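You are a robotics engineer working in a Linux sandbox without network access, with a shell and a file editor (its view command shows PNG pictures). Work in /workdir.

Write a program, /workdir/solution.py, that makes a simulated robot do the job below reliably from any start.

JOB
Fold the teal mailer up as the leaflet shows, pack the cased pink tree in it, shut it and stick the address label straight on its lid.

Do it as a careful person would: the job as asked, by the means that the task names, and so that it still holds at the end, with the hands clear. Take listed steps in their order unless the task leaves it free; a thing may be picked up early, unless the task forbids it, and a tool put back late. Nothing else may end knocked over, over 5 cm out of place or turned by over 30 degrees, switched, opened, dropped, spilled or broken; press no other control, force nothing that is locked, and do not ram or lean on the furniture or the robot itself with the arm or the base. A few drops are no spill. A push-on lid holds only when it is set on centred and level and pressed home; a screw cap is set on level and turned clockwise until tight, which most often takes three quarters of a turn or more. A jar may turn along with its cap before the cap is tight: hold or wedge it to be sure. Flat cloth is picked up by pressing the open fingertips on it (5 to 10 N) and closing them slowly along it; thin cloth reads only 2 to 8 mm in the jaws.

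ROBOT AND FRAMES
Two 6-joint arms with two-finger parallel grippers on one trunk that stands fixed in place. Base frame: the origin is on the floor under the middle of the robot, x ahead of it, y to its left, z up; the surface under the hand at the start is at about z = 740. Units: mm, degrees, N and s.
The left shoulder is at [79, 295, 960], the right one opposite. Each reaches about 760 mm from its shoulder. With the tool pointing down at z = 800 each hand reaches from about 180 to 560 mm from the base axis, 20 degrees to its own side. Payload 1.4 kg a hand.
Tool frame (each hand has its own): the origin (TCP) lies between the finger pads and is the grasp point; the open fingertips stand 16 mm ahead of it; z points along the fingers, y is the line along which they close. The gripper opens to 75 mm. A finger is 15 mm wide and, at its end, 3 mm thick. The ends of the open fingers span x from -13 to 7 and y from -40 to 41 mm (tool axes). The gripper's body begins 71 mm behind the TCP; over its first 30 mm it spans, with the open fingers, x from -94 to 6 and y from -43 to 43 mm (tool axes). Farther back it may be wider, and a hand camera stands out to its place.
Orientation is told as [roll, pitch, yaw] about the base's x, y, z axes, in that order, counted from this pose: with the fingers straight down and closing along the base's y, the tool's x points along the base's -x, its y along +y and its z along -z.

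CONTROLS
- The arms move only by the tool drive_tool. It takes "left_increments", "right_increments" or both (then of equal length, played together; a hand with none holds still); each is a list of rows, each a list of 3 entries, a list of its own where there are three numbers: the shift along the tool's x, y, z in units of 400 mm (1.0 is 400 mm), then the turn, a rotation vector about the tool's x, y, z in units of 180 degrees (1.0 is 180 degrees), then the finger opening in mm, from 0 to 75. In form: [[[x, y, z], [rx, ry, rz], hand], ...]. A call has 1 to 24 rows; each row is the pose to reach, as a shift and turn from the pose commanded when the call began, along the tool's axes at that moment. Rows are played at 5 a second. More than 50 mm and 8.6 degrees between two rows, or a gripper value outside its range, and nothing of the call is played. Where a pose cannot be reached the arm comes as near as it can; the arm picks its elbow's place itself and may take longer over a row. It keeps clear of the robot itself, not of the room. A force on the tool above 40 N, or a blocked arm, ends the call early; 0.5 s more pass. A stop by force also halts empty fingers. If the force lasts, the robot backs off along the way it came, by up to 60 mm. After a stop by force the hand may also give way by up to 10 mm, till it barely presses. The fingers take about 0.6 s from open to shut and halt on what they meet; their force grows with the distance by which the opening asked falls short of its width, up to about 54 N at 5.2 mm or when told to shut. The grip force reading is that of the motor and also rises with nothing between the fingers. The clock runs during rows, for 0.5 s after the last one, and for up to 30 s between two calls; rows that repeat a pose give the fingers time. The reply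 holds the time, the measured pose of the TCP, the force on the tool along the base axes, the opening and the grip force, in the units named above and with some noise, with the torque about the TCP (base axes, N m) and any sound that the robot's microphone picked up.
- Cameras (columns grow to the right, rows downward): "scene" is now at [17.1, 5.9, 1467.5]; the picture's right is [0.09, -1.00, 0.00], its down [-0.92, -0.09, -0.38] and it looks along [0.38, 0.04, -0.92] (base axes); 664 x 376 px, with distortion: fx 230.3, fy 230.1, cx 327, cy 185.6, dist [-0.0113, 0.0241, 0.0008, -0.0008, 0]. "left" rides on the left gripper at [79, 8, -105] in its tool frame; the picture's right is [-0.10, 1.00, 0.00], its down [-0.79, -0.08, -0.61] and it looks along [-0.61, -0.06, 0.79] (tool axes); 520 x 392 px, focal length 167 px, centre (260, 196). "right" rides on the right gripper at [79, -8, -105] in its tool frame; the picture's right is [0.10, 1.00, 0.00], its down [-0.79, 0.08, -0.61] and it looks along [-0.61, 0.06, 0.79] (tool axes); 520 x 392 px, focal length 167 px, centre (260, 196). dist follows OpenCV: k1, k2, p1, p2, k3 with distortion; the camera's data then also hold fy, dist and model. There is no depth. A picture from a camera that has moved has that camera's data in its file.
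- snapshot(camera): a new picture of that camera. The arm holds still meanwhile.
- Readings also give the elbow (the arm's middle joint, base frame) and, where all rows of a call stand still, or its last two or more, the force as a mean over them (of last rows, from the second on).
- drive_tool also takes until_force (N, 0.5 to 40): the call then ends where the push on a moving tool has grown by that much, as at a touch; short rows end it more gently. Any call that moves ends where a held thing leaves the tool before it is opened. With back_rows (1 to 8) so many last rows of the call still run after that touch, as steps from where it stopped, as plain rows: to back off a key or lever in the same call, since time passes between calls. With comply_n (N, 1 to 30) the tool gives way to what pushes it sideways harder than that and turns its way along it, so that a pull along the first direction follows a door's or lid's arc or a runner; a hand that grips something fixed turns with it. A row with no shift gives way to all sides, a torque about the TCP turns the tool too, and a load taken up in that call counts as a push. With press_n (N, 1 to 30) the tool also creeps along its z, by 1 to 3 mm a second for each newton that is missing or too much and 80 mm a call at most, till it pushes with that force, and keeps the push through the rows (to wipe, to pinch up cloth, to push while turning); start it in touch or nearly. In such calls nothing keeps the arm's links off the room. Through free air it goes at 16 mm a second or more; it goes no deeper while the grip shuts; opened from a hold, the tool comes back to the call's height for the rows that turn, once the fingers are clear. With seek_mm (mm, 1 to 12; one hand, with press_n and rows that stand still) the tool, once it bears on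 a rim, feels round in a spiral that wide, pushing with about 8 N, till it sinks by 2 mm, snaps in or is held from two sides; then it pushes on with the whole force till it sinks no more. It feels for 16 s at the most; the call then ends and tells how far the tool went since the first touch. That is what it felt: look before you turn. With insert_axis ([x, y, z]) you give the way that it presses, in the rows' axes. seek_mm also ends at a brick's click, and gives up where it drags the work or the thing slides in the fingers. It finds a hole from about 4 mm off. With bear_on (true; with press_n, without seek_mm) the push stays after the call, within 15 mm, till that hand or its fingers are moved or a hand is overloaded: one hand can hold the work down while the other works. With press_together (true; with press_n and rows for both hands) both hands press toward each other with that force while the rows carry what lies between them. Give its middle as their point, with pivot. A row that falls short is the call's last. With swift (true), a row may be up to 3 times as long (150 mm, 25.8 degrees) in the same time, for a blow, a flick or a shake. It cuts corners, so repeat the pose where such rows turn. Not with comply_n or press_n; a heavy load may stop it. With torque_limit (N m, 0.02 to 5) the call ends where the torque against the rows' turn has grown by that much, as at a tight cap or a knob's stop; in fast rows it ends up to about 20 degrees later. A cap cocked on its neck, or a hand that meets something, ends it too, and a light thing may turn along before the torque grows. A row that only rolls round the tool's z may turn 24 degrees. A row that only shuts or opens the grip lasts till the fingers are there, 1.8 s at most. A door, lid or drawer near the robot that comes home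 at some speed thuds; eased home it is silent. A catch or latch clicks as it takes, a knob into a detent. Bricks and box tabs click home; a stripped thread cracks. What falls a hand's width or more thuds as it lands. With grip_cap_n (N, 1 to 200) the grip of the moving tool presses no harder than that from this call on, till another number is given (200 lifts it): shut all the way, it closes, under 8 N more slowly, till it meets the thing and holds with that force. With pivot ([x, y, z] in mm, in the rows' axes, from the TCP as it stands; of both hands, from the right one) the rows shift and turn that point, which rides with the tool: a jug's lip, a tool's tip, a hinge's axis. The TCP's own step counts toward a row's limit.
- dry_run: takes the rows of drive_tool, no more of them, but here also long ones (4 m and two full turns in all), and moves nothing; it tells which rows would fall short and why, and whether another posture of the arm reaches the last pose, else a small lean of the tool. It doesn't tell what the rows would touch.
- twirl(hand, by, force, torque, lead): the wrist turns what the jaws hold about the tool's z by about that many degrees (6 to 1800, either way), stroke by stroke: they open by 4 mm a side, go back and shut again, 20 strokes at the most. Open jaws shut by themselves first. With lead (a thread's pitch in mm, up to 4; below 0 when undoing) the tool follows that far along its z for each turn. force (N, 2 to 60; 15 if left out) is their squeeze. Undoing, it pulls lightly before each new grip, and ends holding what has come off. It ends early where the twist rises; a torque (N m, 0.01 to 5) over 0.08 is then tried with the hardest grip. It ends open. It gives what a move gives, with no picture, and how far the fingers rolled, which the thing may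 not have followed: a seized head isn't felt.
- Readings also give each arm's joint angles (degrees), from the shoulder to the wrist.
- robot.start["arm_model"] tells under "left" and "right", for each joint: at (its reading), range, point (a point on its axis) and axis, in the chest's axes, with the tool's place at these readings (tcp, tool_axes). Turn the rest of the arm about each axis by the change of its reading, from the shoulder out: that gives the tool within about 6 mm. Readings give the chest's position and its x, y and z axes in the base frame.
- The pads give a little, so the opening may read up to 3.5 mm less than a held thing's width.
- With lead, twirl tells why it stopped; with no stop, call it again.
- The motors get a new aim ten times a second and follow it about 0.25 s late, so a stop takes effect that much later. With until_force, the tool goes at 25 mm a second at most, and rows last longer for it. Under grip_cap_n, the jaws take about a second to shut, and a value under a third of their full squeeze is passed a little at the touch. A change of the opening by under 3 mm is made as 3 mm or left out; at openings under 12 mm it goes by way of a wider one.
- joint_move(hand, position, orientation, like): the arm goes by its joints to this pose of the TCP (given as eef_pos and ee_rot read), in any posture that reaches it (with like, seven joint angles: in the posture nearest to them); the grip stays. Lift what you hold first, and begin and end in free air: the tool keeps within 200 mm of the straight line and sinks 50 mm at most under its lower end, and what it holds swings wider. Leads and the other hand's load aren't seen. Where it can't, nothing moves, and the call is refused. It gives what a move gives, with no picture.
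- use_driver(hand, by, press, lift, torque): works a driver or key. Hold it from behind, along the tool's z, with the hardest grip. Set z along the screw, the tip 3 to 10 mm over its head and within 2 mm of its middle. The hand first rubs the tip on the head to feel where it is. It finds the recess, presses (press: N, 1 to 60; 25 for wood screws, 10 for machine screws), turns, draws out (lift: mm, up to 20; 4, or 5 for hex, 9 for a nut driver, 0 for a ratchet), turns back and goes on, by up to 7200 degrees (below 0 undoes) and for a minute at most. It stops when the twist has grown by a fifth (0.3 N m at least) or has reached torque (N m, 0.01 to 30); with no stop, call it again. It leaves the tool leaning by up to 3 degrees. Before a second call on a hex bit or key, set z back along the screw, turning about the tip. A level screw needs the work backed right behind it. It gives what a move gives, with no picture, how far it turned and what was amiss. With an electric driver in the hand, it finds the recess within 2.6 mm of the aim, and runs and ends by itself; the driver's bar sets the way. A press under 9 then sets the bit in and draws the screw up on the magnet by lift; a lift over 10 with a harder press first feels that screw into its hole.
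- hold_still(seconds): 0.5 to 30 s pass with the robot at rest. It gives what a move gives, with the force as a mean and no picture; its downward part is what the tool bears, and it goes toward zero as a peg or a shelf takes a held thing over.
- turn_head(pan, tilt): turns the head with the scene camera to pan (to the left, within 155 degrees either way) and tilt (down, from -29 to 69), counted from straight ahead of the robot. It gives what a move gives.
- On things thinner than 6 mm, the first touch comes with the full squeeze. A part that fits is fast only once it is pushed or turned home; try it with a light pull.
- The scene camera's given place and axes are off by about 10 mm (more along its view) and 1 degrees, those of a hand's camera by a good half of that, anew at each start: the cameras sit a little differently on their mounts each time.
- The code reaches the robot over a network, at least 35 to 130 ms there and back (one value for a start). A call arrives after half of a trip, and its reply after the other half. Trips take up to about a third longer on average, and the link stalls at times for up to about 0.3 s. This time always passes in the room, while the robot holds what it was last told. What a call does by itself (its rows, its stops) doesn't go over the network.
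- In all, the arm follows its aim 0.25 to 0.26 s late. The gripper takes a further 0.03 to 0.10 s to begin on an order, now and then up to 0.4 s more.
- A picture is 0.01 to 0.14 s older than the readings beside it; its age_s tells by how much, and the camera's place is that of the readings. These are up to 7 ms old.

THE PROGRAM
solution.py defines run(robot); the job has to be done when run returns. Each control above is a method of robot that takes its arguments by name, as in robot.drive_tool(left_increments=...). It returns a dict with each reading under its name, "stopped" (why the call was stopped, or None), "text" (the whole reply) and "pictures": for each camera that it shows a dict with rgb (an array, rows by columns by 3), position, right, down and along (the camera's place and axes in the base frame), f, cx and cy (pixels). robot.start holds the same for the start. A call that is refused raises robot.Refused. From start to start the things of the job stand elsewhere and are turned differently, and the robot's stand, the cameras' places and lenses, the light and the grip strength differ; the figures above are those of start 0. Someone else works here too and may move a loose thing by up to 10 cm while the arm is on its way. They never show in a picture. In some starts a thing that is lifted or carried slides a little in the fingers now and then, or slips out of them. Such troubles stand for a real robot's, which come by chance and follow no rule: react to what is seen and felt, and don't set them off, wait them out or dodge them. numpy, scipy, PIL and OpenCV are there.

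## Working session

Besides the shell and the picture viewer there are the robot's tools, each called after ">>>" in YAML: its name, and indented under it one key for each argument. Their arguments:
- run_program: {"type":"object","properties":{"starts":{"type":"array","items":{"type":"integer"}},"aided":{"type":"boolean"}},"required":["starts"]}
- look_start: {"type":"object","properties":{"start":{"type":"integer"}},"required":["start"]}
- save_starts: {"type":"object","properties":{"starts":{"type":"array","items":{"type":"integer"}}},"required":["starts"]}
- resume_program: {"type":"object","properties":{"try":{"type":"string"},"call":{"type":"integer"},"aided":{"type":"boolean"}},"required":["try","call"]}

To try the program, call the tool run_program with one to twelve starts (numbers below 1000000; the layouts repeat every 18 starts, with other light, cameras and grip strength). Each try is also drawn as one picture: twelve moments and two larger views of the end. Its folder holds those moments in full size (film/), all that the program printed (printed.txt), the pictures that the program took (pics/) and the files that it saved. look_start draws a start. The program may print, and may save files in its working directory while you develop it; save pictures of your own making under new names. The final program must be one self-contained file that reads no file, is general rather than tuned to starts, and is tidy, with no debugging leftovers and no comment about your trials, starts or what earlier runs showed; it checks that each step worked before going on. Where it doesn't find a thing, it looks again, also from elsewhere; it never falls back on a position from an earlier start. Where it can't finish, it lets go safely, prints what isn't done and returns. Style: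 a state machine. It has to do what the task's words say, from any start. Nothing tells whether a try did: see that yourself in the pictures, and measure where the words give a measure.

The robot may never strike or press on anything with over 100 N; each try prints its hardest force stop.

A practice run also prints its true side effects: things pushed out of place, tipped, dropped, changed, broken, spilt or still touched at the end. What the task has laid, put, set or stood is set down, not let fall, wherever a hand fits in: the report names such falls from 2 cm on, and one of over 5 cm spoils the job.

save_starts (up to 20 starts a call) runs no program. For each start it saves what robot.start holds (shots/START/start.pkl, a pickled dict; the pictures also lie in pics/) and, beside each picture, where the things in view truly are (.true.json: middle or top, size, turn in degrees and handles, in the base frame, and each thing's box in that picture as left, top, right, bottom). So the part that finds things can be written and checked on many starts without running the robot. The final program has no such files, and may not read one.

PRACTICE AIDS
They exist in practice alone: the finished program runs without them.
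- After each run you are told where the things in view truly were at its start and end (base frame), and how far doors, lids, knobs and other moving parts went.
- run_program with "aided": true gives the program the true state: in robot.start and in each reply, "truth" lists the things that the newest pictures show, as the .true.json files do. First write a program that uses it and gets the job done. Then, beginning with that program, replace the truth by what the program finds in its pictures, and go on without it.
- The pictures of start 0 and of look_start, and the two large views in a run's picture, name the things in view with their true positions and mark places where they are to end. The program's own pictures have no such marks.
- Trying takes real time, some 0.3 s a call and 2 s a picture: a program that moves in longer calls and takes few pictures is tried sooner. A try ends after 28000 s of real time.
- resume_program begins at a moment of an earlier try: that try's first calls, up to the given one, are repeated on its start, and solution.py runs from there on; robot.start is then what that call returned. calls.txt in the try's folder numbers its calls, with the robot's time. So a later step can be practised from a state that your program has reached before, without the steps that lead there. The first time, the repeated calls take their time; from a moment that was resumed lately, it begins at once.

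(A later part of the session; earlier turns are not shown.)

```bash
cd /workdir; cat src/dd_room.py src/f_plan.py
```

```text
from contextlib import contextmanager
from functools import cached_property
from scipy import ndimage
from d_belief import *

# ---------------------------------------------------------------------------
# The other things on the table
# ---------------------------------------------------------------------------

CASE = np.array([100.0, 52.0, 41.0])
LABEL, LABEL_HEIGHT = np.array([86.0, 56.0]), 75.0


def grid(*axes):
    return vec(*[g.ravel() for g in np.meshgrid(*axes, indexing='ij')])


def outline(half_x, half_y, z, count=8):
    t = np.linspace(-0.9, 0.9, count)
    return np.vstack([grid(t * half_x, (-half_y, half_y), [z]), grid((-half_x, half_x), t * half_y, [z])])


class Tints:
    """Maps of how much each pixel of a picture has of a quality."""

    def __init__(self, view):
        self.view = view
        self.red, self.green, self.blue = np.moveaxis(view.rgb / np.maximum(view.light, 25)[..., None], 2, 0)

    @cached_property
    def pink(self):
        return np.clip(np.minimum(4 * (self.red - self.green), 8 * (self.blue - self.green) + 0.8), 0, 1)

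    @cached_property
    def brown(self):
        return np.clip(np.minimum(3 * (self.red - self.blue) - 0.3, 8 * (self.green - self.blue)), 0, 1)

    @cached_property
    def teal(self):
        return np.clip(4 * (np.minimum(self.green, self.blue) - self.red) - 0.4, 0, 1)

    @cached_property
    def gaudy(self):
        """Coloured, but neither teal nor green."""
        return np.clip(5 * (np.maximum(self.red, self.blue - 0.2) - np.minimum(self.green, self.blue)) - 0.8, 0, 1)

    @cached_property
    def bright(self):
        """The logarithm of the brightness; teal does not count as dark."""
        return np.log(self.view.light + 1.5 * np.maximum(self.view.teal - 8, 0) + 10)

    @cached_property
    def dark(self):
        return np.clip(2.2 - 4 * self.view.rgb.max(2) / np.percentile(self.view.light, 65), 0, 1)

    @cached_property
    def line(self):
        """Darker than both its sides."""
        around = cv2.morphologyEx(self.view.light, cv2.MORPH_CLOSE, np.ones((7, 7), np.uint8))
        return np.clip(2 * (1 - self.view.light / np.maximum(around, 20)), 0, 1)


class Pattern:
    """How a thing looks: parts of (tint, weight, points in its frame), and the score that makes it sure."""

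    def __init__(self, enough, *parts):
        self.enough, self.parts = enough, parts

    def score(self, tints, camera, poses):
        total = 0
        for tint, weight, points in self.parts:
            pixels = tints.view.project(camera, carry(poses, points))
            values = ndimage.map_coordinates(getattr(tints, tint), pixels.T[::-1], order=1, mode='nearest')
            total = total + weight * values.mean(0) - (~tints.view.shows(pixels, 0)).mean(-1) * 0.3
        return total

    def find(self, tints, camera, spots, step=(8, 8, 10)):
        """The best pose on the table near any of the spots (x, y, yaw), or None."""
        if not len(spots):
            return None
        scores = np.concatenate([self.score(tints, camera, on_table(*part.T))
                                 for part in np.array_split(spots, 1 + len(spots) // 5000)])
        best = spots[np.argsort(scores)[-36:]]
        around = grid(*3 * [(0, -1, 1)]) * step
        for scale in np.repeat((0.5, 0.25, 0.12, 0.05), 3):
            tries = best[:, None] + scale * around
            scores = self.score(tints, camera, on_table(*tries.reshape(-1, 3).T)).reshape(len(best), -1)
            best = tries[np.arange(len(best)), scores.argmax(1)]
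        return on_table(*best[scores.max(1).argmax()]) if scores.max() > self.enough else None


def label_edges(reach):
    return [('bright', 0.5, outline(*(LABEL / 2 - reach), LABEL_HEIGHT)),
            ('bright', -0.5, outline(*(LABEL / 2 + reach), LABEL_HEIGHT))]


TREE = Pattern(1.0, ('pink', 0.8, grid((14, 24, 34), (-10, 0, 10), [24])),
               ('brown', 0.8, grid((-37, -31), (-10, 0, 10), [22])), ('line', 1.2, outline(48.5, 24.5, 3, 12)),
               ('gaudy', -1.5, outline(62, 40, 20)), ('gaudy', -0.7, grid((-15, -5), (-14, 14), [22])))
TREE_NEARBY = Pattern(0.9, *TREE.parts[:2], ('gaudy', -1.5, outline(56, 32, 0)),
                      *[('dark', 1.2, outline(49.5, 25.5, z, 12)) for z in (2, 6)],
                      *[('dark', -0.87, outline(*size, 12)) for size in ((52, 28, -2), (46, 22, 11), (54, 30, 10))])
FEEDER = Pattern(0.6, *label_edges(4), ('bright', 0.5, grid((-30, 0, 30), (-15, 15), [LABEL_HEIGHT])),
                 ('bright', -0.25, grid((58, 88), (-45, 0, 45), [LABEL_HEIGHT])),
                 ('bright', -0.25, grid((0, 30), (-45, 45), [LABEL_HEIGHT])),
                 ('teal', -1, outline(55, 40, LABEL_HEIGHT)))
LABEL_ON_FEEDER = Pattern(0.4, *label_edges(1.2), *label_edges(3))
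TREE_IN_MAILER = Pattern(0.5, *TREE.parts[:2])
LABEL_ON_LID = Pattern(0.8, ('teal', -1, outline(*(LABEL / 2 - 3), WALL)), ('teal', 1, outline(*(LABEL / 2 + 3), WALL)))
LEAFLET = Pattern(0.6, ('bright', 1, grid([5], np.linspace(-200, 200, 21), [3])),
                  ('bright', -1, grid([-6], np.linspace(-200, 200, 21), [0])),
                  ('teal', 0.4, grid((30, 40), (90, 105, 120), [45])),
                  ('teal', 0.4, grid((25, 45), (-65, -85, -140), [45])),
                  ('teal', -2, grid((-5, 5), np.linspace(-200, 200, 21), [3])),
                  ('teal', -1, grid((30, 40), (-190, -20, 20, 190), [45])))


def block(pose, low, high):
    """The planes that bound a box."""
    return np.c_[np.vstack([np.eye(3), -np.eye(3)]), np.r_[-np.array(high), low]] @ inv(pose)


def find_tree(view, camera):
    tints, cells = Tints(view), grid(np.arange(150, 800, 7.0), np.arange(-450, 560, 7.0), [TABLE + 24])
    pixels = view.project(camera, cells)
    seen = view.shows(pixels) & (apply(inv(camera), cells)[:, 2] > 20)
    crowns = cells[seen & (sample(cv2.blur(tints.pink, (5, 5)), pixels[None])[0] > 0.3), None]
    yaws = np.arange(0, 360, 10)
    return TREE.find(tints, camera, vec(crowns[..., 0] - 24 * cosd(yaws), crowns[..., 1] - 24 * sind(yaws),
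                                        yaws).reshape(-1, 3))


def find_feeder(view, camera):
    return FEEDER.find(Tints(view), camera, grid(np.arange(220, 760, 10.0), np.arange(-520, 520, 10.0),
                                                 np.arange(-60, 61, 15)))


def find_leaflet(view, camera):
    return LEAFLET.find(Tints(view), camera, grid(np.arange(520, 860, 6.0), np.arange(-240, 241, 20.0),
                                                  np.arange(-30, 31, 2)), (6, 20, 2))


FINDERS = {'tree': find_tree, 'feeder': find_feeder, 'leaflet': find_leaflet}


class Room:
    """What stands on the table, from a picture of the scene. Things that were not found are None."""

    CELL = 4.0
    AXES = np.arange(0, 900, CELL), np.arange(-800, 800, CELL)

    def __init__(self, view, camera):
        tints = Tints(view)
        self.tree, self.feeder, self.leaflet = (find(view, camera) for find in FINDERS.values())
        xs, ys = self.AXES
        cells = grid(xs, ys, [TABLE]).reshape(len(xs), len(ys), 3)
        brown, teal, gaudy = (top_view(view, camera, image, cells)[0] for image in (tints.brown, tints.teal, tints.gaudy))
        middle = (abs(cells[..., 1]) < 300) & (teal < 0.3)
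        floor = ((brown > 0.3) & middle).sum(1) > 0.6 * middle.sum(1)
        self.edge = max([185.0, *xs[floor & (xs < 450)]])
        clutter = (gaudy > 0.3) & (cells[..., 0] > self.edge + 8) & (cells[..., 0] < 760)
        if self.tree is not None:
            clutter &= (abs(apply(inv(self.tree), cells)[..., :2]) > CASE[:2] / 2 + 22).any(-1)
        low = ndimage.binary_opening(ndimage.binary_closing(clutter, np.ones((2, 2))), np.ones((5, 5)))
        tall = ndimage.binary_opening(clutter & (brown > 0.3), np.ones((16, 12)))
        self.clutter = [(self.CELL * ndimage.distance_transform_edt(~mask) - 4, TABLE + height)
                        for mask, height in ((low, 68), (tall, 220)) if mask.any()]

    @contextmanager
    def without(self, name):
        """A thing that a hand goes for is no obstacle meanwhile."""
        pose = getattr(self, name)
        setattr(self, name, None)
        try:
            yield pose
        finally:
            setattr(self, name, pose)

    def obstacles(self, points):
        """Distance of points from the things on the table."""
        bodies = []
        if self.feeder is not None:
            bodies += [block(self.feeder, (-22, -60, 0), (102, 60, 77)), block(self.feeder, (-45, -30, 68), (0, 30, 77))]
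        if self.leaflet is not None:
            bodies.append(block(self.leaflet @ spin(0, 33, 0), (-3, -230, -99), (300, 230, 420)))
        if self.tree is not None:
            bodies.append(block(self.tree, (-52, -28, 0), (52, 28, 42)))
        result = np.full(points.shape[:-1], 999.0)
        for planes in bodies:
            result = np.minimum(result, beyond(planes, points))
        i, j = ((points[..., k] - axis[0]).clip(0, np.ptp(axis)) / self.CELL + 0.5 for k, axis in enumerate(self.AXES))
        for field, top in self.clutter:
            beside = field[i.astype(int), j.astype(int)].clip(0)
            result = np.minimum(result, np.sqrt(beside ** 2 + (points[..., 2] - top).clip(0) ** 2))
        return result
from copy import copy
from e_body import *

# ---------------------------------------------------------------------------
# Choosing how a hand is turned. Paths are written for the mailer's left side, in its
# frame; for the right side they are mirrored.
# ---------------------------------------------------------------------------

MIRROR = {'left': np.eye(4), 'right': np.diag([1.0, -1.0, 1.0, 1.0])}
SAME_SIDE = {'left': np.arange(len(PANELS)),
             'right': np.array([INDEX[' '.join(OTHER.get(word, word) for word in p.name.split())] for p in PANELS])}
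FINGER_DEPTH = np.tile(16 - FINGER_BALLS[:, 2], 2)
ROOM_NEEDED = np.r_[np.interp(FINGER_DEPTH, (3, 11, 22, 68), (-3, -1.5, 0, 4)), np.full(len(BODY_BALLS), 6),
                    np.full(sum(map(len, ARM_BALLS)), 12)]
LID_PANELS = [panel for panel, rides in zip(PANELS, RIDES_ON) if rides[INDEX['lid']]]
TIP_CORNERS = np.array([(x, y, 16.0) for x in (-8, 6) for y in (-1.7, 1.7)])
TURNS = np.array([posed((0, 0, 0), yaw, pitch, roll, at=np.zeros(3))
                  for yaw in range(-180, 180, 15) for pitch in range(-60, 61, 10) for roll in range(-60, 61, 10)
                  if np.hypot(pitch, roll) < 66])


def mirrored(side, poses):
    return MIRROR[side] @ poses @ MIRROR[side]


def pressing(newtons):
    return np.array([0.0, 0.0, -newtons])


def creased(folds, **angles):
    folds = folds.copy()
    for name, angle in angles.items():
        folds[INDEX[name.replace('_', ' ')]] = angle
    return folds


def frame_of(name, folds):
    return folded(folds)[INDEX[name]]


def poking(point, direction, turns=TURNS):
    """Poses of a shut hand, turned every way, whose foremost corner touches a point."""
    corners = carry(turns, TIP_CORNERS)
    depth = corners @ direction
    weight = np.exp(depth - depth.max(-1, keepdims=True))
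    middle = (corners * weight[..., None]).sum(-2) / weight.sum(-1, keepdims=True)
    return shift(point - middle - (depth.max(-1) - middle @ direction)[..., None] * direction) @ turns


def crowding(spare):
    return np.exp(-np.maximum(spare, -30) / 3)


class Path:
    """Stages of a move, each with the poses that the tool could take (its ways), its opening and the crease
    angles. After the first, the fingers may touch the panels named; at its last stage the hand also keeps clear of the card
    in the passing states.
    A snug path may come that much nearer to the card. A free path may change from one way to another.
    Where the hand presses down, it also exerts the force `shove`.
    A hand that holds the mailer takes the share `lever` of the other's push."""

    def __init__(self, stages, touching=(), free=False, bias=0.0, contact=TIP, press=0, shove=(0, 0, 0), passing=(),
                 snug=0, lever=1):
        poses, gaps, folds = zip(*stages)
        self.poses = np.array(np.broadcast_arrays(*poses)).reshape(len(stages), -1, 4, 4)
        self.gaps, self.folds = np.array(gaps, float), np.array(folds)
        self.touching, self.free, self.contact = touching, free, contact
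        self.press, self.presses = np.max(press), np.broadcast_to(press, len(stages))
        self.shove, self.passing, self.lever, self.renew = np.array(shove, float), passing, lever, None
        self.crease = np.ptp(self.folds, axis=0).argmax()
        self.slack, self.cost = np.full((2, *self.poses.shape[:2]), -99.0)
        needed = (RADII + ROOM_NEEDED)[:HAND_BALLS]
        for i, (poses, gap, folds) in enumerate(zip(self.poses, self.gaps, self.folds)):
            centres = hand_balls(poses, gap)
            ways = np.flatnonzero((centres[..., 2] - needed).min(1) > -3)
            centres = centres[ways]
            card = np.min([card_distance(folded(state), centres) for state in self.states(i)], 0) + snug
            card[[INDEX[name] for name in touching if i], :, :FINGERS] = 99
            spare = np.minimum(card.min(0), centres[..., 2])
            self.slack[i, ways], self.cost[i, ways] = (spare - needed).min(1), crowding(spare - needed).sum(1)
        self.cost += bias
        if not free:
            self.slack[:] = self.slack.min(0)

    def part(self, stages):
        part = copy(self)
        for name in ('poses', 'gaps', 'folds', 'presses', 'slack', 'cost'):
            setattr(part, name, getattr(self, name)[stages].copy())
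        return part

    def states(self, i):
        return [self.folds[i], *(self.passing if i == len(self.folds) - 1 else ())]

    def surroundings(self, body, hand, side, boxes, i, ways):
        """Joint angles, their margins, the arm's balls and their spare room, for ways of a stage."""
        q, gap = body.belief.joints(hand, boxes @ mirrored(side, self.poses[i, ways])), self.gaps[i]
        margin = joint_margin(q) - 4
        reached = margin > -3
        centres = body.belief.balls(hand, q[reached], gap)[0]
        spare = np.minimum(body.room.obstacles(centres) - np.maximum(ROOM_NEEDED, 5),
                           beyond(PLATE, centres) - ROOM_NEEDED) - RADII
        if self.presses[i]:
            force = pressing(self.presses[i]) + (boxes @ MIRROR[side])[..., :3, :3] @ self.shove
            command = loaded(hand, q[reached], TIP, np.broadcast_to(force, (len(q), 3))[reached])
            margin[reached] = np.minimum(margin[reached], joint_margin(command) - 3)
            spare = np.minimum(spare, beyond(PLATE, arm_balls(hand, command, gap)[0]) - RADII - 6)
        return q, margin, reached, centres, spare

    def leeway(self, body, hand, side, boxes):
        """Roughly, how much room (up to 12) the joints and the surroundings leave for each of many poses of the mailer."""
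        def room(i, which, ways):
            _, margin, reached, centres, spare = self.surroundings(body, hand, side, boxes[which], i, ways)
            wrist = carry(inv(boxes)[which[reached]], centres[:, -3:])
            card = card_distance(folded(self.folds[i][SAME_SIDE[side]]), wrist, LID_PANELS).min(0)
            spare[:, -3:] = np.minimum(spare[:, -3:], card - (RADII + ROOM_NEEDED)[-3:])
            margin[reached] = np.minimum(margin[reached], spare.min(-1, initial=99) / 2)
            return margin

        stages = np.unique(np.rint(np.r_[np.linspace(0, len(self.poses) - 1, 5), 1, self.presses.argmax(),
                                         self.folds.sum(1).argmax()]))
        limit = np.full(len(boxes), 12.0)
        for group in stages.astype(int).reshape((-1, 1) if self.free else (1, -1))[::-1]:
            ways = np.flatnonzero(self.slack[group[0]] >= 0)
            ways, best = ways[::1 + len(ways) // 70], np.zeros(len(boxes))
            for batch in (ways[k::5] for k in range(5)):
                which, way = grid(np.flatnonzero(best < limit), batch).astype(int).T
                margin = limit[which]
                for i in group:
                    hopeful = margin > best[which]
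                    which, way, margin = which[hopeful], way[hopeful], margin[hopeful]
                    if len(which):
                        margin = np.minimum(margin, room(i, which, way))
                np.maximum.at(best, which, margin)
            limit = best
        return limit


class Plan:
    """The best way along a path for a hand and a pose of the mailer; its slack is below 0 where it is too tight."""

    def __init__(self, body, hand, side, path, box, others):
        self.hand, self.side, self.path, self.belief, self.holder = hand, side, path, body.belief, None
        self.slack, self.cost, self.slacks = -99.0, 1e6, np.full(path.slack.shape[1], -99.0)
        slack, cost = np.full(path.slack.shape, -99.0), np.full(path.slack.shape, 1e6)
        q = np.zeros(slack.shape + (6,))
        for i, box in enumerate(np.broadcast_to(box, (len(slack), 4, 4))):
            ways = np.flatnonzero((path.slack[i] > -3) & (path.free or slack[:i].min(0, initial=0) > -3))
            q[i, ways], margin, reached, centres, spare = path.surroundings(body, hand, side, box, i, ways)
            ways, margin = ways[reached], margin[reached]
            if not len(ways):
                return
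            other = ball_distance(centres, *(others[i] if isinstance(others, list) else others))
            spare = np.minimum(spare, other - 10 - RADII - ROOM_NEEDED)
            for state in path.states(i):
                card = card_distance(box @ folded(state[SAME_SIDE[side]]), centres[:, HAND_BALLS:]).min(0)
                spare[:, HAND_BALLS:] = np.minimum(spare[:, HAND_BALLS:], card - (RADII + ROOM_NEEDED)[HAND_BALLS:])
            slack[i, ways] = np.minimum(np.minimum(spare.min(1), margin), path.slack[i, ways])
            cost[i, ways] = (path.cost[i, ways] + crowding(spare).sum(1) + crowding(spare.min(1) / 5)
                             + crowding(margin) + 3 * crowding(margin / 2.7) + 30 * (slack[i, ways] < 0))
        for pose in body.shunned:
            cost += 3 * np.exp(-(norm(rotvec(inv(pose) @ mirrored(side, path.poses[1]))) / 12) ** 2)
        self.ways = self.smoothest(cost) if path.free else np.full(len(cost), cost.sum(0).argmin())
        stages = np.arange(len(cost))
        self.local, self.q = mirrored(side, path.poses[stages, self.ways]), q[stages, self.ways]
        self.contact = apply(MIRROR[side], np.broadcast_to(path.contact, (cost.shape[1], 3))[self.ways[-1]])
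        self.slack, self.cost, self.slacks = slack[stages, self.ways].min(), cost[stages, self.ways].mean(), slack.min(0)
        if norm(rotvec(inv(self.local[:-1]) @ self.local[1:])).max() > 45 and path.free:
            self.slack = -99.0

    def smoothest(self, cost):
        """The cheapest sequence of ways that turns little from stage to stage."""
        kept = np.argsort(cost, 1)[:, :500]
        turns = [self.path.poses[i, ways, :3, :3].reshape(-1, 9) for i, ways in enumerate(kept)]
        total, back = cost[0, kept[0]], []
        for i in range(1, len(cost)):
            angle = np.degrees(np.arccos(np.clip((turns[i] @ turns[i - 1].T - 1) / 2, -1, 1)))
            sums = total + (angle / 12) ** 2 + 1e3 * (angle > 27)
            back.append(sums.argmin(1))
            total = sums.min(1) + cost[i, kept[i]]
        choice = [total.argmin()]
        for link in back[::-1]:
            choice.append(link[choice[-1]])
        return kept[np.arange(len(cost)), choice[::-1]]

    def refresh(self):
        """Keep the way, but follow the creases as they are now believed to stand."""
        if self.path.renew:
            path = self.path.renew(self.belief.folds[SAME_SIDE[self.side]])
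            self.local = mirrored(self.side, path.poses[np.arange(len(self.ways)), self.ways])

    @property
    def poses(self):
        """The poses in the room, for the place where the mailer is now believed to be."""
        return self.belief.box @ self.local

    def balls(self):
        """The arm's balls at each stage."""
        return [self.belief.balls(self.hand, q, gap) for q, gap in zip(self.q, self.path.gaps)]
```

```bash
cd /workdir; cat src/e_body.py
```

```text
from contextlib import suppress
from copy import deepcopy
from functools import partial
from operator import attrgetter
from scipy.sparse import csgraph, csr_array
from scipy.spatial.distance import cdist
from dd_room import *

# ---------------------------------------------------------------------------
# Moving the arms to true poses, and looking
# ---------------------------------------------------------------------------

RAISED = np.array([-20, -5, 90, 75, 90, 0.0])   # joint angles of an arm that is high over the table


class Trouble(Exception):
    """A step has not gone as it should."""


class Slip(Trouble):
    """What a hand held has left it."""


class Stroke:
    """Poses for a tool to pass, with its opening and the force that its point `at` exerts at each."""

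    def __init__(self, poses, gap=None, force=(0, 0, 0), at=None):
        self.poses, self.at = np.reshape(poses, (-1, 4, 4)), at
        self.gaps = None if gap is None else np.broadcast_to(gap, len(self.poses))
        self.forces = np.broadcast_to(force, (len(self.poses), 3))

    def end(self):
        return Stroke(self.poses[-1], None if self.gaps is None else self.gaps[-1], self.forces[-1], self.at)


class Arm:
    def __init__(self, hand, start):
        self.hand, self.gap, self.held, self.contact = hand, 75.0, np.zeros((0, 4)), TIP
        self.read(start)
        self.adopt()
        self.given_mount = inv(self.measured) @ View(start['pictures'][hand]).given
        self.mount = self.given_mount

    def read(self, reply):
        R = Rotation.from_euler('xyz', reply[f'{self.hand}_ee_rot'], degrees=True)
        self.measured = shift(reply[f'{self.hand}_eef_pos']) @ spin(R.as_rotvec(degrees=True)) @ DOWN
        self.q = inverse(self.hand, self.measured)
        self.opening = reply[f'{self.hand}_finger_gap']

    def adopt(self):
        """Take the measured pose as the commanded one."""
        self.command, self.goal, self.force, self.lead = self.measured, self.q, np.zeros(3), np.zeros(6)

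    @property
    def load(self):
        """Torques of the motors beyond the arm's weight."""
        return STIFFNESS * np.radians(inverse(self.hand, self.command) - self.q)

    def lead_rows(self, goals):
        """How far each joint's command has to be ahead of it, against friction."""
        leads = []
        for step in np.diff(np.vstack([self.goal, goals]), axis=0):
            moving = abs(step) > 0.02
            self.lead = np.where(moving, np.clip(self.lead + 2 * step, -FRICTION, FRICTION), self.lead)
            leads.append(self.lead)
        return np.array(leads)


def loaded(hand, q, contact, force):
    """The joint commands with which a point of the tool exerts a force while the arm stands at q."""
    torques = (levers(hand, q, apply(forward(hand, q), contact)) @ force[..., None])[..., 0]
    return q + torques * (FLEX + np.degrees(1 / STIFFNESS))


def ball_distance(points, centres, radii):
    flat = points.reshape(-1, 3)
    parts = np.array_split(flat, 1 + len(flat) * len(radii) // 10 ** 6)
    return np.concatenate([(cdist(part, centres) - radii).min(1) for part in parts]).reshape(points.shape[:-1])


def row_count(A, B, pace, turn):
    return int(np.ceil(max(norm(B[:3, 3] - A[:3, 3]) / pace, norm(rotvec(inv(A) @ B)) / turn, 1e-6)))


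class Body:
    """The robot together with what is believed about it and the mailer."""

    def __init__(self, robot):
        self.robot, self.belief, self.room = robot, Belief(), None
        self.arms = {hand: Arm(hand, robot.start) for hand in SIDE}
        self.random, self.clicks, self.shunned = np.random.default_rng(0), 0, []

    def call(self, control, **arguments):
        try:
            reply = getattr(self.robot, control)(**arguments)
        except self.robot.Refused as refusal:
            raise Trouble(f'{control} was refused: {refusal}')
        if 'time_s' in reply:
            for arm in self.arms.values():
                arm.read(reply)
        self.clicks += sum(line.count('click') for line in reply['text'].splitlines() if line.startswith('heard'))
        return reply

    def tool(self, hand):
        arm = self.arms[hand]
        return self.belief.tool(hand, arm.q, arm.load)

    def aim(self, hand):
        return self.belief.tool(hand, self.arms[hand].goal)

    def balls_at(self, hand, q, gap, load=0):
        """Balls that cover an arm and what it holds."""
        (centres, radii), held = self.belief.balls(hand, q, gap, load), self.arms[hand].held
        return np.concatenate([centres, carry(self.belief.tool(hand, q, load), held[:, :3])], -2), np.r_[radii, held[:, 3]]

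    def balls(self, hand):
        arm = self.arms[hand]
        return self.balls_at(hand, arm.q, max(arm.opening, 0), arm.load)

    def wait(self, seconds):
        for part in np.diff(np.linspace(0, seconds, int(np.ceil(seconds / 30)) + 1)):
            self.call('hold_still', seconds=float(part))

    def play(self, tracks, rest=0, **options):
        """Play rows of (joint goals, openings, forces) for one hand or both; returns the replies' text."""
        commands, gaps = {}, {}
        for hand, (goals, openings, forces) in tracks.items():
            arm = self.arms[hand]
            q = loaded(hand, goals, arm.contact, forces) + arm.lead_rows(goals)
            commands[hand] = np.concatenate([[arm.command], forward(hand, np.clip(q, Q_MIN + 1, Q_MAX - 1))])
            gaps[hand] = np.clip(openings, 0, 75)
            arm.goal, arm.gap, arm.force = goals[-1], gaps[hand][-1], forces[-1]
        rows = []
        for i in range(len(goals)):
            count = max(row_count(C[i], C[i + 1], 48, 8.4) for C in commands.values())
            rows += [{hand: (blend(C[i], C[i + 1], (k + 1) / count), gaps[hand][i]) for hand, C in commands.items()}
                     for k in range(count)]
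        rows += rest * rows[-1:]
        text = ''
        for first in range(0, len(rows), 24):
            chunk = rows[first:first + 24]
            for hand in tracks:
                steps = inv(self.arms[hand].command) @ np.array([row[hand][0] for row in chunk])
                options[f'{hand}_increments'] = [
                    [(step[:3, 3] / 400).tolist(), (rotvec(step) / 180).tolist(), float(row[hand][1])]
                    for step, row in zip(steps, chunk)]
            reply = self.call('drive_tool', **options)
            text += reply['text']
            if reply['stopped'] or 'out of reach' in reply['text']:
                for hand in tracks:
                    self.arms[hand].adopt()
                reason = reply['stopped'] or 'out of reach'
                raise (Slip if 'left the tool' in reason else Trouble)(f'a move ended early: {reason}')
            for hand in tracks:
                self.arms[hand].command = chunk[-1][hand][0]
        return text

    def move(self, strokes, sliding=False, **options):
        """Move the tools along straight lines through the poses of their strokes. Where card is meant to be
        sliding in the fingers, a stop for that is passed over."""
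        for _ in range(4 * sliding):
            with suppress(Slip):
                return self.trace(strokes, **options)
            strokes = {hand: stroke.end() for hand, stroke in strokes.items()}
        return self.trace(strokes, **options)

    def trace(self, strokes, pace=20, turn=5, rest=0, **options):
        keys = {}
        for hand, stroke in strokes.items():
            arm = self.arms[hand]
            arm.contact = arm.contact if stroke.at is None else stroke.at
            gaps = np.full(len(stroke.poses), arm.gap) if stroke.gaps is None else stroke.gaps
            keys[hand] = (np.concatenate([[self.aim(hand)], stroke.poses]), np.r_[arm.gap, gaps],
                          np.vstack([arm.force, stroke.forces]))
        parts = {hand: [] for hand in keys}
        for i in range(len(stroke.poses)):
            count = max(max(row_count(poses[i], poses[i + 1], pace, turn), int(norm(forces[i + 1] - forces[i]) / 5))
                        for poses, _, forces in keys.values())
            t = np.arange(1, count + 1) / count
            for hand, (poses, gaps, forces) in keys.items():
                goals = self.belief.joints(hand, blend(poses[i], poses[i + 1], t))
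                if joint_margin(goals).min() < -6:
                    raise Trouble(f'the {hand} hand cannot follow its path')
                parts[hand].append((goals, gaps[i] + t * (gaps[i + 1] - gaps[i]),
                                    forces[i] + t[:, None] * (forces[i + 1] - forces[i])))
        return self.play({hand: [np.concatenate(p) for p in zip(*parts[hand])] for hand in parts}, rest, **options)

    def go(self, hand, poses, gap=None, force=(0, 0, 0), at=None, **options):
        return self.move({hand: Stroke(poses, gap, force, at)}, **options)

    def can_take(self, hand, pose, force):
        """Tells if the command for a pose and a force stays within the joints' range and off the plate."""
        command = loaded(hand, self.belief.joints(hand, pose), TIP, force)
        return joint_margin(command) > 1.5 and (beyond(PLATE, arm_balls(hand, command, 0)[0]) - RADII).min() > 3

    def grip(self, hand, gap, rest=3, **options):
        arm = self.arms[hand]
        return self.play({hand: (arm.goal[None], np.array([gap]), arm.force[None])}, rest, **options)

    def settle(self, hand, pose=None, within=0.8):
        """In free air, trim the command until the fingertips are where they should be."""
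        arm = self.arms[hand]
        if pose is not None:
            self.go(hand, pose, rest=1)
        for _ in range(4):
            if norm(apply(arm.measured, TIP) - apply(forward(hand, arm.goal), TIP)) < within:
                return
            miss = arm.goal - arm.q
            arm.lead = np.clip(arm.lead + miss + 0.5 * FRICTION * np.sign(miss) * (abs(miss) > 0.08), -1.2, 1.2)
            self.grip(hand, arm.gap, rest=1)

    def distances(self, centres, others):
        """Distances of points from the things on the table, the table, the plate and the other arm's balls."""
        table = centres[..., 2] - TABLE
        things = self.room.obstacles(centres) if self.room else table
        return things, table, beyond(PLATE, centres), ball_distance(centres, *others) - 10

    def clearance(self, hand, q, gap):
        """Distances of an arm at the readings q from the mailer, and those other distances."""
        centres, radii = self.balls_at(hand, q, gap)
        card = card_distance(self.belief.box @ folded(self.belief.folds), centres).min(0)
        return (np.stack([card, *self.distances(centres, self.balls(OTHER[hand]))], -2) - radii).min(-1)

    def free_way(self, hand, start, end, gap):
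        """Joint angles that lead through free air from one posture to another, by a road map whose roads are
        checked as they are needed. Near its ends the way may be about as tight as they are."""
        ends = np.array([start, end])
        tight, tools = np.minimum(self.clearance(hand, ends, gap), 25), self.belief.tool(hand, ends)
        marks = np.array([TIP, WRIST_CENTRE])

        def lack(q):
            if not len(q):
                return np.zeros(0)
            away = norm(carry(self.belief.tool(hand, q), marks)[:, None] - carry(tools, marks)).mean(-1)
            needed = np.minimum((tight + away[..., None] / 8).min(1) - 3, 22)
            return np.maximum((needed - self.clearance(hand, q, gap)).max(1), -joint_margin(q))

        def road(a, b):
            return np.linspace(a, b, int(abs(b - a).max() / 1.5) + 2)[1:]

        if lack(road(start, end)).max() <= 0:
            return road(start, end)
        height, lean = grid((15, 40, 90, 150), (0, 0.5, 1)).T[..., None]
        above = shift(0, 0, (1 - lean) * height) @ tools @ shift(0, 0, -lean * height)
        share = np.array([0.15, 0.3, 0.6, 1])[:, None, None]
        nodes = np.vstack([ends, *self.belief.joints(hand, above), *(ends + share * (RAISED - ends)),
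                           *(ends + share * (RAISED - ends) * (0, 1, 1, 1, 0, 0))])
        for allowed in (0, 0, 0, 3, 6, 12):
            nodes = nodes[(lack(nodes) <= allowed) | (np.arange(len(nodes)) < 2)]
            nodes = nodes[np.r_[:min(len(nodes), 40), max(len(nodes) - 40, 40):len(nodes)]]
            lengths, checked = cdist(*2 * [nodes * (1, 1, 1, 0.6, 0.6, 0.4)]) ** 1.2 + 8, set()
            first, second = np.triu_indices(len(nodes), 1)
            for t in (0.5, 0.25, 0.75):
                free = lack(nodes[first] + t * (nodes[second] - nodes[first])) <= allowed
                lengths[first[~free], second[~free]] = lengths[second[~free], first[~free]] = 0
                first, second = first[free], second[free]
            for _ in range(100):
                before, chain = csgraph.dijkstra(lengths, indices=1, return_predecessors=True)[1], [0]
                while chain[-1] not in (1, -9999):
                    chain.append(before[chain[-1]])
                if chain[-1] != 1:
                    break
                for a, b in zip(chain, chain[1:]):
                    if (a, b) not in checked and lack(road(nodes[a], nodes[b])).max() > allowed:
                        lengths[a, b] = lengths[b, a] = 0
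                        break
                    checked.add((a, b))
                else:
                    return np.vstack([road(nodes[a], nodes[b]) for a, b in zip(chain, chain[1:])])
            seeds = ends[self.random.integers(2, size=80)]
            seeds += self.random.random((80, 1)) ** 2 * (nodes[self.random.integers(len(nodes), size=80)] - seeds)
            steps = self.random.normal((0, -0.4, -0.4, 0, 0, 0), 1, seeds.shape) * self.random.uniform(2, 15, (80, 1))
            nodes = np.vstack([nodes, seeds + steps])
        raise Trouble(f'no free way for the {hand} hand')

    def travel(self, hand, pose, gap=None):
        """Take a hand through free air to a pose, slowly where it passes near things."""
        arm = self.arms[hand]
        gap = arm.gap if gap is None else gap
        start, end = arm.goal, self.belief.joints(hand, pose)
        if joint_margin(end) < 0:
            raise Trouble(f'the {hand} hand cannot reach its place')
        if gap < arm.gap - 3:
            self.grip(hand, gap, rest=2)
        q = self.free_way(hand, start, end, arm.opening if len(arm.held) else arm.gap)
        tools = forward(hand, np.vstack([start, q]))
        haste = np.clip(self.clearance(hand, q, arm.gap)[:, :2].min(1) / 45, 0.3, 1)
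        effort = np.cumsum(np.maximum(norm(np.diff(tools[:, :3, 3], axis=0)) / 36,
                                      norm(rotvec(inv(tools[:-1]) @ tools[1:])) / 8) / haste)
        marks = np.linspace(0, effort[-1], int(effort[-1]) + 2)[1:]
        q = vec(*[np.interp(marks, np.r_[0, effort], column) for column in np.vstack([start, q]).T])
        self.play({hand: (q, np.full(len(q), arm.gap), np.zeros((len(q), 3)))}, rest=1)
        if gap != arm.gap:
            self.grip(hand, gap, rest=2)

    def snapshot(self, camera):
        return View(self.call('snapshot', camera=camera)['pictures'][camera])

    def camera(self, name, view, x=None):
        """The true pose of the camera that took a picture just now."""
        if name == 'scene':
            return self.belief.scene(view.given, x)
        arm = self.arms[name]
        return self.belief.tool(name, inverse(name, view.given @ inv(arm.given_mount)), arm.load, x) @ arm.mount

    def both_arms(self):
        return tuple(np.concatenate(part) for part in zip(*map(self.balls, SIDE)))

    def sight(self, name, view):
        riding = np.concatenate([np.full(len(self.balls(hand)[1]), hand == name) for hand in SIDE])
        return view, partial(self.camera, name, view), np.repeat((0.3, 0.03) if name == 'scene' else (0.7, 0.15), 3), riding

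    def look(self, *cameras, guesses=(), views=None):
        """Learn from the pictures of these cameras if the mailer fits them. Each guess (crease angles by name)
        is tried too. A poor fit is tried again with more doubt. A panel that is not seen is sought, if a guess
        names it or all cameras are looking."""
        views = views or {name: self.snapshot(name) for name in cameras}
        sights, balls, belief = [self.sight(*item) for item in views.items()], self.both_arms(), self.belief
        belief.doubt()

        def attempt(guess, doubt=0, first=None, handicap=8):
            trial = deepcopy(belief)
            trial.doubt(doubt)
            trial.x = trial.x if first is None else first.copy()
            for crease, angle in guess.items():
                trial.expect_fold(crease, angle, 7)
            for _ in range(3):
                fit = trial.fit(sights, balls)
                moved, trial.x = abs(fit.x - trial.x).max(), fit.x
                if moved < 3:
                    break
            fit.merit -= handicap
            return fit

        by_merit = attrgetter('merit')
        best = max([attempt({}, handicap=0), *map(attempt, guesses)], key=by_merit)
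        for doubt in (6, 15, 40):
            if best.share < 0.72:
                best = max(best, attempt({}, doubt, handicap=20), key=by_merit)
        named = np.array([len(views) > 2 or any(panel.name in guess for guess in guesses) for panel in PANELS])
        sought = belief.locked | (abs(belief.folds) < 2) | ~named
        while best.share > 0.35 and sought.sum() < len(PANELS) and (suspects := best.suspects(~sought)):
            sought[suspects[0]] = True
            angle = best.scan(suspects[0])
            if abs(angle - best.folds[suspects[0]]) > 5:
                best = max(best, attempt({PANELS[suspects[0]].name: angle}, 2, best.x, 14), key=by_merit)
        if best.good:
            belief.x, belief.P = best.x, best.P
        return best
```

```bash
cd /workdir; cat src/g_paths.py
```

```text
from f_plan import *

# ---------------------------------------------------------------------------
# The paths that fold the mailer
# ---------------------------------------------------------------------------

OVERBEND = 138.0   # card keeps about six tenths of a bend, so a wall bent this far stands nearly upright
PACKED = shift(0, 0, CARD) @ spin(0, 0, 90)   # the case in the mailer


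def rest_angle(bend):
    """Where a crease comes to rest after a bend."""
    return max(0.64 * (bend - 10), 0)


def renewable(maker):
    """The path can be made again for other crease angles."""
    def make(folds, *rest, **named):
        path = maker(folds, *rest, **named)
        path.renew = lambda folds: maker(folds, *rest, **named)
        return path
    return make


def finger_corner(side, gap):
    return HEEL + (0, side * 0.52 * gap, 0)


def choices(*options):
    return grid(*options).T


def pinch_path(folds, point, yaw, inner, width, run_up, crease, touching, pitch, shove):
    """One finger presses `run_up` short of a point of a crease, the other takes the edge `width` beyond it.
    The hand rolls over and the edge rises with it, while the pressing finger slides into the crease.
    `inner` is the side of the tool that the pressing finger is on. A crease that is still flat is the hardest:
    it wants the whole fingertip against the edge, so a small pitch, and the arm shoves the edge in."""
    def stage(roll, height=0, slack=0):
        short = np.interp(roll, (16, 36), (run_up, 0))
        gap = (width * cosd(rest) + short + slack - 3) / 1.04
        place = shift(np.add(point, (0, 0, height + 2.5 * sind(roll))))
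        pose = place @ posed(short * inward, yaw, pitch, -inner * roll, finger_corner(inner, gap))
        return pose, gap, creased(folds, **{crease: max(roll, 0) + rest})

    rest, inward = folds[INDEX[crease]], apply(spin(0, 0, yaw), (0, inner, 0))
    return Path([stage(-2.5, height, 7) for height in (40, 6, 0)]
                + [stage(roll) for roll in (-2.5, 4, 10, 16, 22, 29, 36)] + [stage(47, slack=-4)], touching,
                bias=-pitch * (0.15 if rest < 6 else 0.01), contact=finger_corner(inner, width),
                press=2 * [0] + 9 * [16], shove=inward * (shove if rest < 6 else 2.5))


PITCHES = (-1, -5, -10, -17, -25, -35)


def front_pinch(folds):
    along, pitch = choices((-40, 30, 70), PITCHES[:4 if folds[INDEX['front']] < 6 else None])
    return pinch_path(folds, vec(-59, along, CARD), -90, 1, 57.6, 16, 'front',
                      ('bottom', 'front', 'left front ear', 'right front ear'), pitch, 8)


def back_pinch(folds):
    """The outer finger stands in the notch between an ear and a wing."""
    return pinch_path(folds, (61.9, 105, CARD), -86, -1, 50.8, 14, 'back',
                      ('left outer', 'bottom', 'back', 'left back ear', 'left wing'), np.array(PITCHES), 8)


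def side_pinch(folds):
    return pinch_path(folds, (-10, 153, CARD), 0, -1, 55.5, 8, 'left inner', ('left outer', 'left top', 'left inner'),
                      np.array(PITCHES), 2.5)


@renewable
def front_roll(folds):
    """The hand takes the raised front wall and turns with it."""
    def stage(wall, depth, gap, lead=0, back_off=0):
        state = creased(folds, front=wall)
        hold = posed(vec(-59 - depth, along, CARD / 2), -90, pitch, 90 - lead) @ shift(0, 0, -back_off)
        return frame_of('front', state) @ hold, gap, state

    along, pitch = choices((-50, -25, 25, 50, 70), (5, -5, -15, -25, -35, -45))
    rest = folds[INDEX['front']]
    lead = np.clip(75 - rest, 0, 36)
    return Path([stage(rest, 44, 30, lead, 30), stage(rest, 44, 30, lead)]
                + [stage(a, 38, 3) for a in np.linspace(rest + lead, OVERBEND, 8)]
                + [stage(a, 38, 3) for a in np.linspace(OVERBEND, 86, 5)[1:]] + [stage(86, 38, 30, 0, 45)],
                ('front', 'left front ear', 'right front ear'), press=2)


@renewable
def back_roll(folds, last=OVERBEND):
    """The hand takes a wing and carries the lid round the back wall's crease, so that the lid stays straight."""
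    pitch, bend = choices(np.arange(-15, -80, -5), (0, 12, 25))

    def stage(angle, back_off, gap):
        state = creased(folds, back=angle)
        wing = nudge(vec(0, 0, 0, bend * np.clip((90 - angle) / 60, 0, 1), 0, 0), (0, 76.5, CARD / 2))
        hold = posed((186, 100, CARD / 2), -90, pitch, -90)
        return frame_of('lid', state) @ shift(-back_off * hold[:, :3, 2]) @ wing @ hold, gap, state

    rest = folds[INDEX['back']]
    crease = apply(inv(stage(90, 0, 3)[0]), (59, 85, 59))
    return Path([stage(rest, 50, 36), stage(rest, 0, 36)]
                + [stage(a, 0, 3) for a in np.linspace(rest, last, 12)]
                + [stage(a, 0, 3) for a in np.linspace(last, 0.62 * last, 6)[1:]] + [stage(0.62 * last, 50, 36)],
                ('left wing', 'lid', 'tuck'), bias=bend / 10 + (OVERBEND - last) / 4, contact=crease)


def poke_path(folds, name, point, last, inset=0):
    """A fingertip pushes a panel round its crease, and may move in toward it by `inset`."""
    def stage(angle, away):
        state = creased(folds, **{name: angle})
        M = frame_of(name, state)
        return poking(apply(M, (point[0], point[1] - inset * min(angle / 60, 1), -away)), M[:3, 2]), 0, state

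    rest = folds[INDEX[name]]
    angles = np.linspace(rest, last, int((last - rest) / 19) + 2)
    return Path([stage(rest, 14)] + [stage(a, 0) for a in angles], free=True)


def ear_poke(folds, wall, last=138):
    """The push is low on the ear, where it hardly leans the wall."""
    return poke_path(folds, f'left {wall} ear', (75 if wall == 'back' else -75, 124), last)


def back_poke(folds, along, last=140):
    """The higher the push and the nearer to the middle, the less it turns the mailer."""
    return poke_path(folds, 'back', (114, along), last)


SIDE_PANELS = ('left outer', 'left top', 'left inner', 'left front ear', 'left back ear')


def top_roll(folds):
    """The side's narrow top bends only if it is clamped. One finger slides under the inner wall as far as the
    top's crease; the hand bends that crease over, and then raises the side."""
    along, pitch = choices((-45, -35, -25, -15), (-10, -16, -22, -28))

    def slide(y, z, gap):
        return posed(vec(along, y, z), 0, pitch, -58, finger_corner(1, gap)), gap, folds

    def clamp(outer, top, gap=3, back_off=0):
        state = creased(folds, left_outer=outer, left_top=top, left_inner=0)
        hold = posed(vec(along, 146.6 + back_off, CARD / 2), 0, pitch, -90, HEEL)
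        return frame_of('left top', state) @ hold, gap, state

    return Path([slide(228, 16, 34), slide(212, 5, 34), slide(185, 4, 30), slide(162, 3.5, 16), slide(147, 3.5, 9)]
                + [clamp(*angles) for angles in ((3, 29), (3, 50), (2, 72), (1, 95), (0, 115), (3, 93), (15, 76),
                                                 (30, 68), (45, 62), (58, 56), (32, 60))]
                + [clamp(32, 60, 24, 70)], SIDE_PANELS, snug=9, press=6 * [0] + 4 * [7] + 7 * [0])


@renewable
def side_close(folds):
    """The open hand straddles the side, leaning out, and its outer finger brings the outer wall upright.
    The inner finger then takes the inner wall round and down; leaning in, the hand seats the tabs."""
    along, pitch = choices((-5, -20, 10), (0, -10, -20, -30, -40))

    def stage(outer, lean=42, gap=75, depth=11, bend=None, clear=0):
        state = creased(folds, left_outer=outer, **({'left_top': 80, 'left_inner': bend} if bend else {}))
        slope = max(outer, 48)
        point = vec(along, 89.5 + 58 * cosd(outer) - depth * cosd(slope) + clear,
                    max(1.3 + 58 * sind(outer) - depth * sind(slope), 3))
        return posed(point, 0, pitch, -lean, finger_corner(1, gap)), gap, state

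    rest = folds[INDEX['left outer']]
    start = stage(rest, clear=9)
    return Path([(start[0] @ shift(0, 0, -75), *start[1:]), start] + [stage(a) for a in np.linspace(rest, 90, 5)]
                + [stage(90, *rest) for rest in ((42, 48), (20, 46, 12, 10), (0, 46, 14, 30), (0, 39, 27, 52),
                                                 (0, 29, 36, 70), (-8, 20, 38, 86, 4), (-8, 14, 38, 100, 4),
                                                 (8, 10, 34, 100), (0, 9, 26, 100), (-14, 9, 26, 100, 3),
                                                 (0, 24, -15, 100))],
                SIDE_PANELS, snug=4, contact=finger_corner(1, 48), press=15 * [0] + [16, 16, 0])


def side_press(folds):
    """The shut fingers stand across the top of a closed side."""
    yaw, pitch, roll = choices((90, -90), (-10, -4, 4, 10), np.arange(-40, 41, 10))
    return Path([(posed((0, 83, WALL + z), yaw, pitch, roll), 0, folds) for z in (25, 1)], SIDE_PANELS,
                bias=abs(pitch) / 5 + abs(roll) / 20, press=(0, 24))


@renewable
def wing_hold(folds, passing):
    """The hand takes the lid across the crease of a flat wing, clear of the tuck flap's way."""
    along, flip, slant = choices((180, 192, 204), (1, -1), (30, 40, 50, 60, 70))
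    take = frame_of('lid', folds) @ posed(vec(along, 64, CARD / 2), -90 * flip, -slant * flip, -90 * flip)
    return Path([(take @ shift(0, 0, -75), 34, folds), (take, 34, folds), (take, 3, folds)], ('lid', 'left wing'),
                bias=-along / 30, press=4, passing=passing, contact=PAD)


@renewable
def tuck_hold(folds, passing):
    """The hand takes the tuck flap, which keeps the lid from leaning."""
    along, flip, pitch = choices((-35, -15, 10), (1, -1), np.arange(-48, 49, 12))
    clear, take = (frame_of('tuck', folds) @ posed(vec(x, along, CARD / 2), -90 * flip, pitch, -90 * flip)
                   for x in (305, 245))
    return Path([(clear, 30, folds), (take, 30, folds), (take, 3, folds)], ['tuck'],
                bias=along / 15 + abs(pitch) / 40, press=5, passing=passing, contact=PAD, lever=0.5)


def tuck_poke(folds, last=110):
    """The tuck flap is bent no more than needed: its spring against the front wall keeps the lid shut."""
    return poke_path(folds, 'tuck', (274, -20), last)


def wing_poke(folds, last=155):
    """A wing has to stand square by itself, or it catches on the side as the lid comes down."""
    return poke_path(folds, 'left wing', (180, 117), last, 5)


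@renewable
def lid_close(folds):
    """One finger goes down behind the lid while the other draws the tuck flap in. Held so, the lid is turned
    until the flap is behind the front wall; the finger on the lid then presses it home."""
    along, flip, pitch = choices((-35, -10, 15), (1, -1), (-40, -28, -15, -3, 12))

    def stage(depth, gap, clear, lean, lid, tuck):
        state = creased(folds, lid=lid, tuck=tuck)
        pose = posed(vec(231.5 - depth, along, -clear), -90 * flip, pitch, -flip * (90 + lean), HEEL)
        return frame_of('lid', state) @ pose @ shift(0, -0.52 * gap * flip, 0), gap, state

    def drawn(tuck, lid, clear=0, lean=20, reach=30):
        """The front fingertip is on the flap, `reach` from its crease."""
        across = CARD / 2 * (1 - cosd(tuck)) + reach * sind(tuck) + clear
        depth = across * sind(lean) / cosd(lean) - reach * cosd(tuck) - CARD / 2 * sind(tuck)
        return stage(depth, across / cosd(lean) / 1.04, clear, lean, lid, tuck)

    lid, tuck = folds[INDEX['lid']], folds[INDEX['tuck']]
    touch = drawn(tuck, lid, 4)
    return Path([(touch[0] @ shift(0, 0, -back), *touch[1:]) for back in (60, 10)]
                + [drawn(tuck + share * (110 - tuck), lid, clear) for share, clear in ((0.35, 4), (0.7, 3), (1, 0))]
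                + [drawn(110, angle) for angle in np.linspace(lid, 69, 6)[1:]]
                + [stage(*rest) for rest in ((23, 44, 0, 42, 72, 100), (23, 62, 0, 70, 76, 99), (23, 64, 0, 84, 90, 90),
                                             (23, 64, 45, 84, 90, 90))],
                ('lid', 'tuck'), bias=abs(pitch) / 40 + abs(along) / 30, contact=PAD, snug=2, press=10)


def hold_path(folds, points, touching, press, lean=52, count=1, passing=(), gap=0):
    """The fingertips come down on one of the points and stay there for `count` stages."""
    turns = posed((0, 0, 0), *choices(range(0, 360, 15), range(-50, 51, 10)), at=np.zeros(3)) if gap else TURNS[::3]
    turns = turns[turns[:, 2, 2] < -cosd(lean)]
    poses = np.concatenate([poking(np.array(point), np.array([0, 0, -1.0]), turns) for point in points])
    if gap:
        tips = carry(poses, TIP + grid([0], (-gap / 2 - 6, gap / 2 + 6), [0])) * (1, 1, 0)
        poses = poses[card_distance(folded(folds), tips, [PANELS[INDEX[name]] for name in touching]).min(0).max(1) < 1]
    if len(poses):
        return Path([(shift(0, 0, 12) @ poses, gap, folds)] + count * [(poses, gap, folds)], touching, press=press,
                    passing=passing)


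@renewable
def handle_path(folds, count=2, press=0, passing=()):
    """The hand takes the raised front wall from above, and keeps it upright until `count` stages are over."""
    along, flip, pitch = choices((-50, -38, -26, 26, 38, 55), (1, -1), (-50, -42, -34, -24, -10, 5, 20, 35))
    upright = creased(folds, front=90)
    take, keep = (frame_of('front', state) @ posed(vec(-93, along, CARD / 2), -90 * flip, pitch, 90 * flip)
                  for state in (folds, upright))
    above = shift(52 * frame_of('front', folds)[:3, :3] @ (-1, 0, 0)) @ take
    return Path([(above, 26, folds), (take, 26, folds)] + (count - 1) * [(keep, 3, upright)],
                ['front'] + [ear for ear in ('left front ear', 'right front ear') if folds[INDEX[ear]] < 20],
                bias=abs(pitch + 10) / 40, press=press, passing=passing, contact=PAD)


def moving(folds, passing):
    return RIDES_ON @ np.ptp(np.vstack([folds, passing]), axis=0) > 0


def front_hold(folds, passing):
    if folds[INDEX['front']] > 60 and not moving(folds, passing)[INDEX['front']]:
        return handle_path(folds, press=9, passing=passing)


def fingertip_hold(folds, passing, gap=0, press=15):
    """Fingertips press on a panel that lies flat. Only spread ones keep the mailer from turning."""
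    points, moves = [(0, -45, CARD), (0, 45, CARD)], moving(folds, passing)
    for side, s in SIDE.items():
        if folds[INDEX[f'{side} outer']] < 8 and not moves[INDEX[f'{side} inner']]:
            points += [(x, y * s, CARD) for x, y in ((-20, 115), (20, 115), (0, 112), (0, 132), (-15, 137))]
    touching = [p.name for p, m, angle in zip(PANELS, moves, folds)
                if not m and angle < 8 and p.name.endswith(('bottom', 'outer'))]
    return hold_path(folds, points, touching, press, passing=passing, gap=gap)


def case_path(folds, origin, target):
    """The hand comes down on the tree's case, and sets it down elsewhere. Its pitch stays as it is;
    a roll that it needs for reach goes, since the case settles between the pads."""
    flip, pitch, roll, turn = choices((0, 180), np.arange(-40, 41, 10), (0, -12, 12, -22, 22, -30, 30), (0, 180))
    middle = vec(0, 0, 25 + abs(roll) / 5)
    take = origin @ posed(middle, flip, pitch, roll, at=PAD)
    put = target @ posed(middle, flip + turn, pitch, at=PAD)
    return Path([(take @ shift(0, 0, -70), 75, folds), (take, 75, folds), (put, 63, folds),
                 (shift(0, 0, 75) @ put, 63, folds)], bias=abs(pitch) / 20 + abs(roll) / 3)
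```

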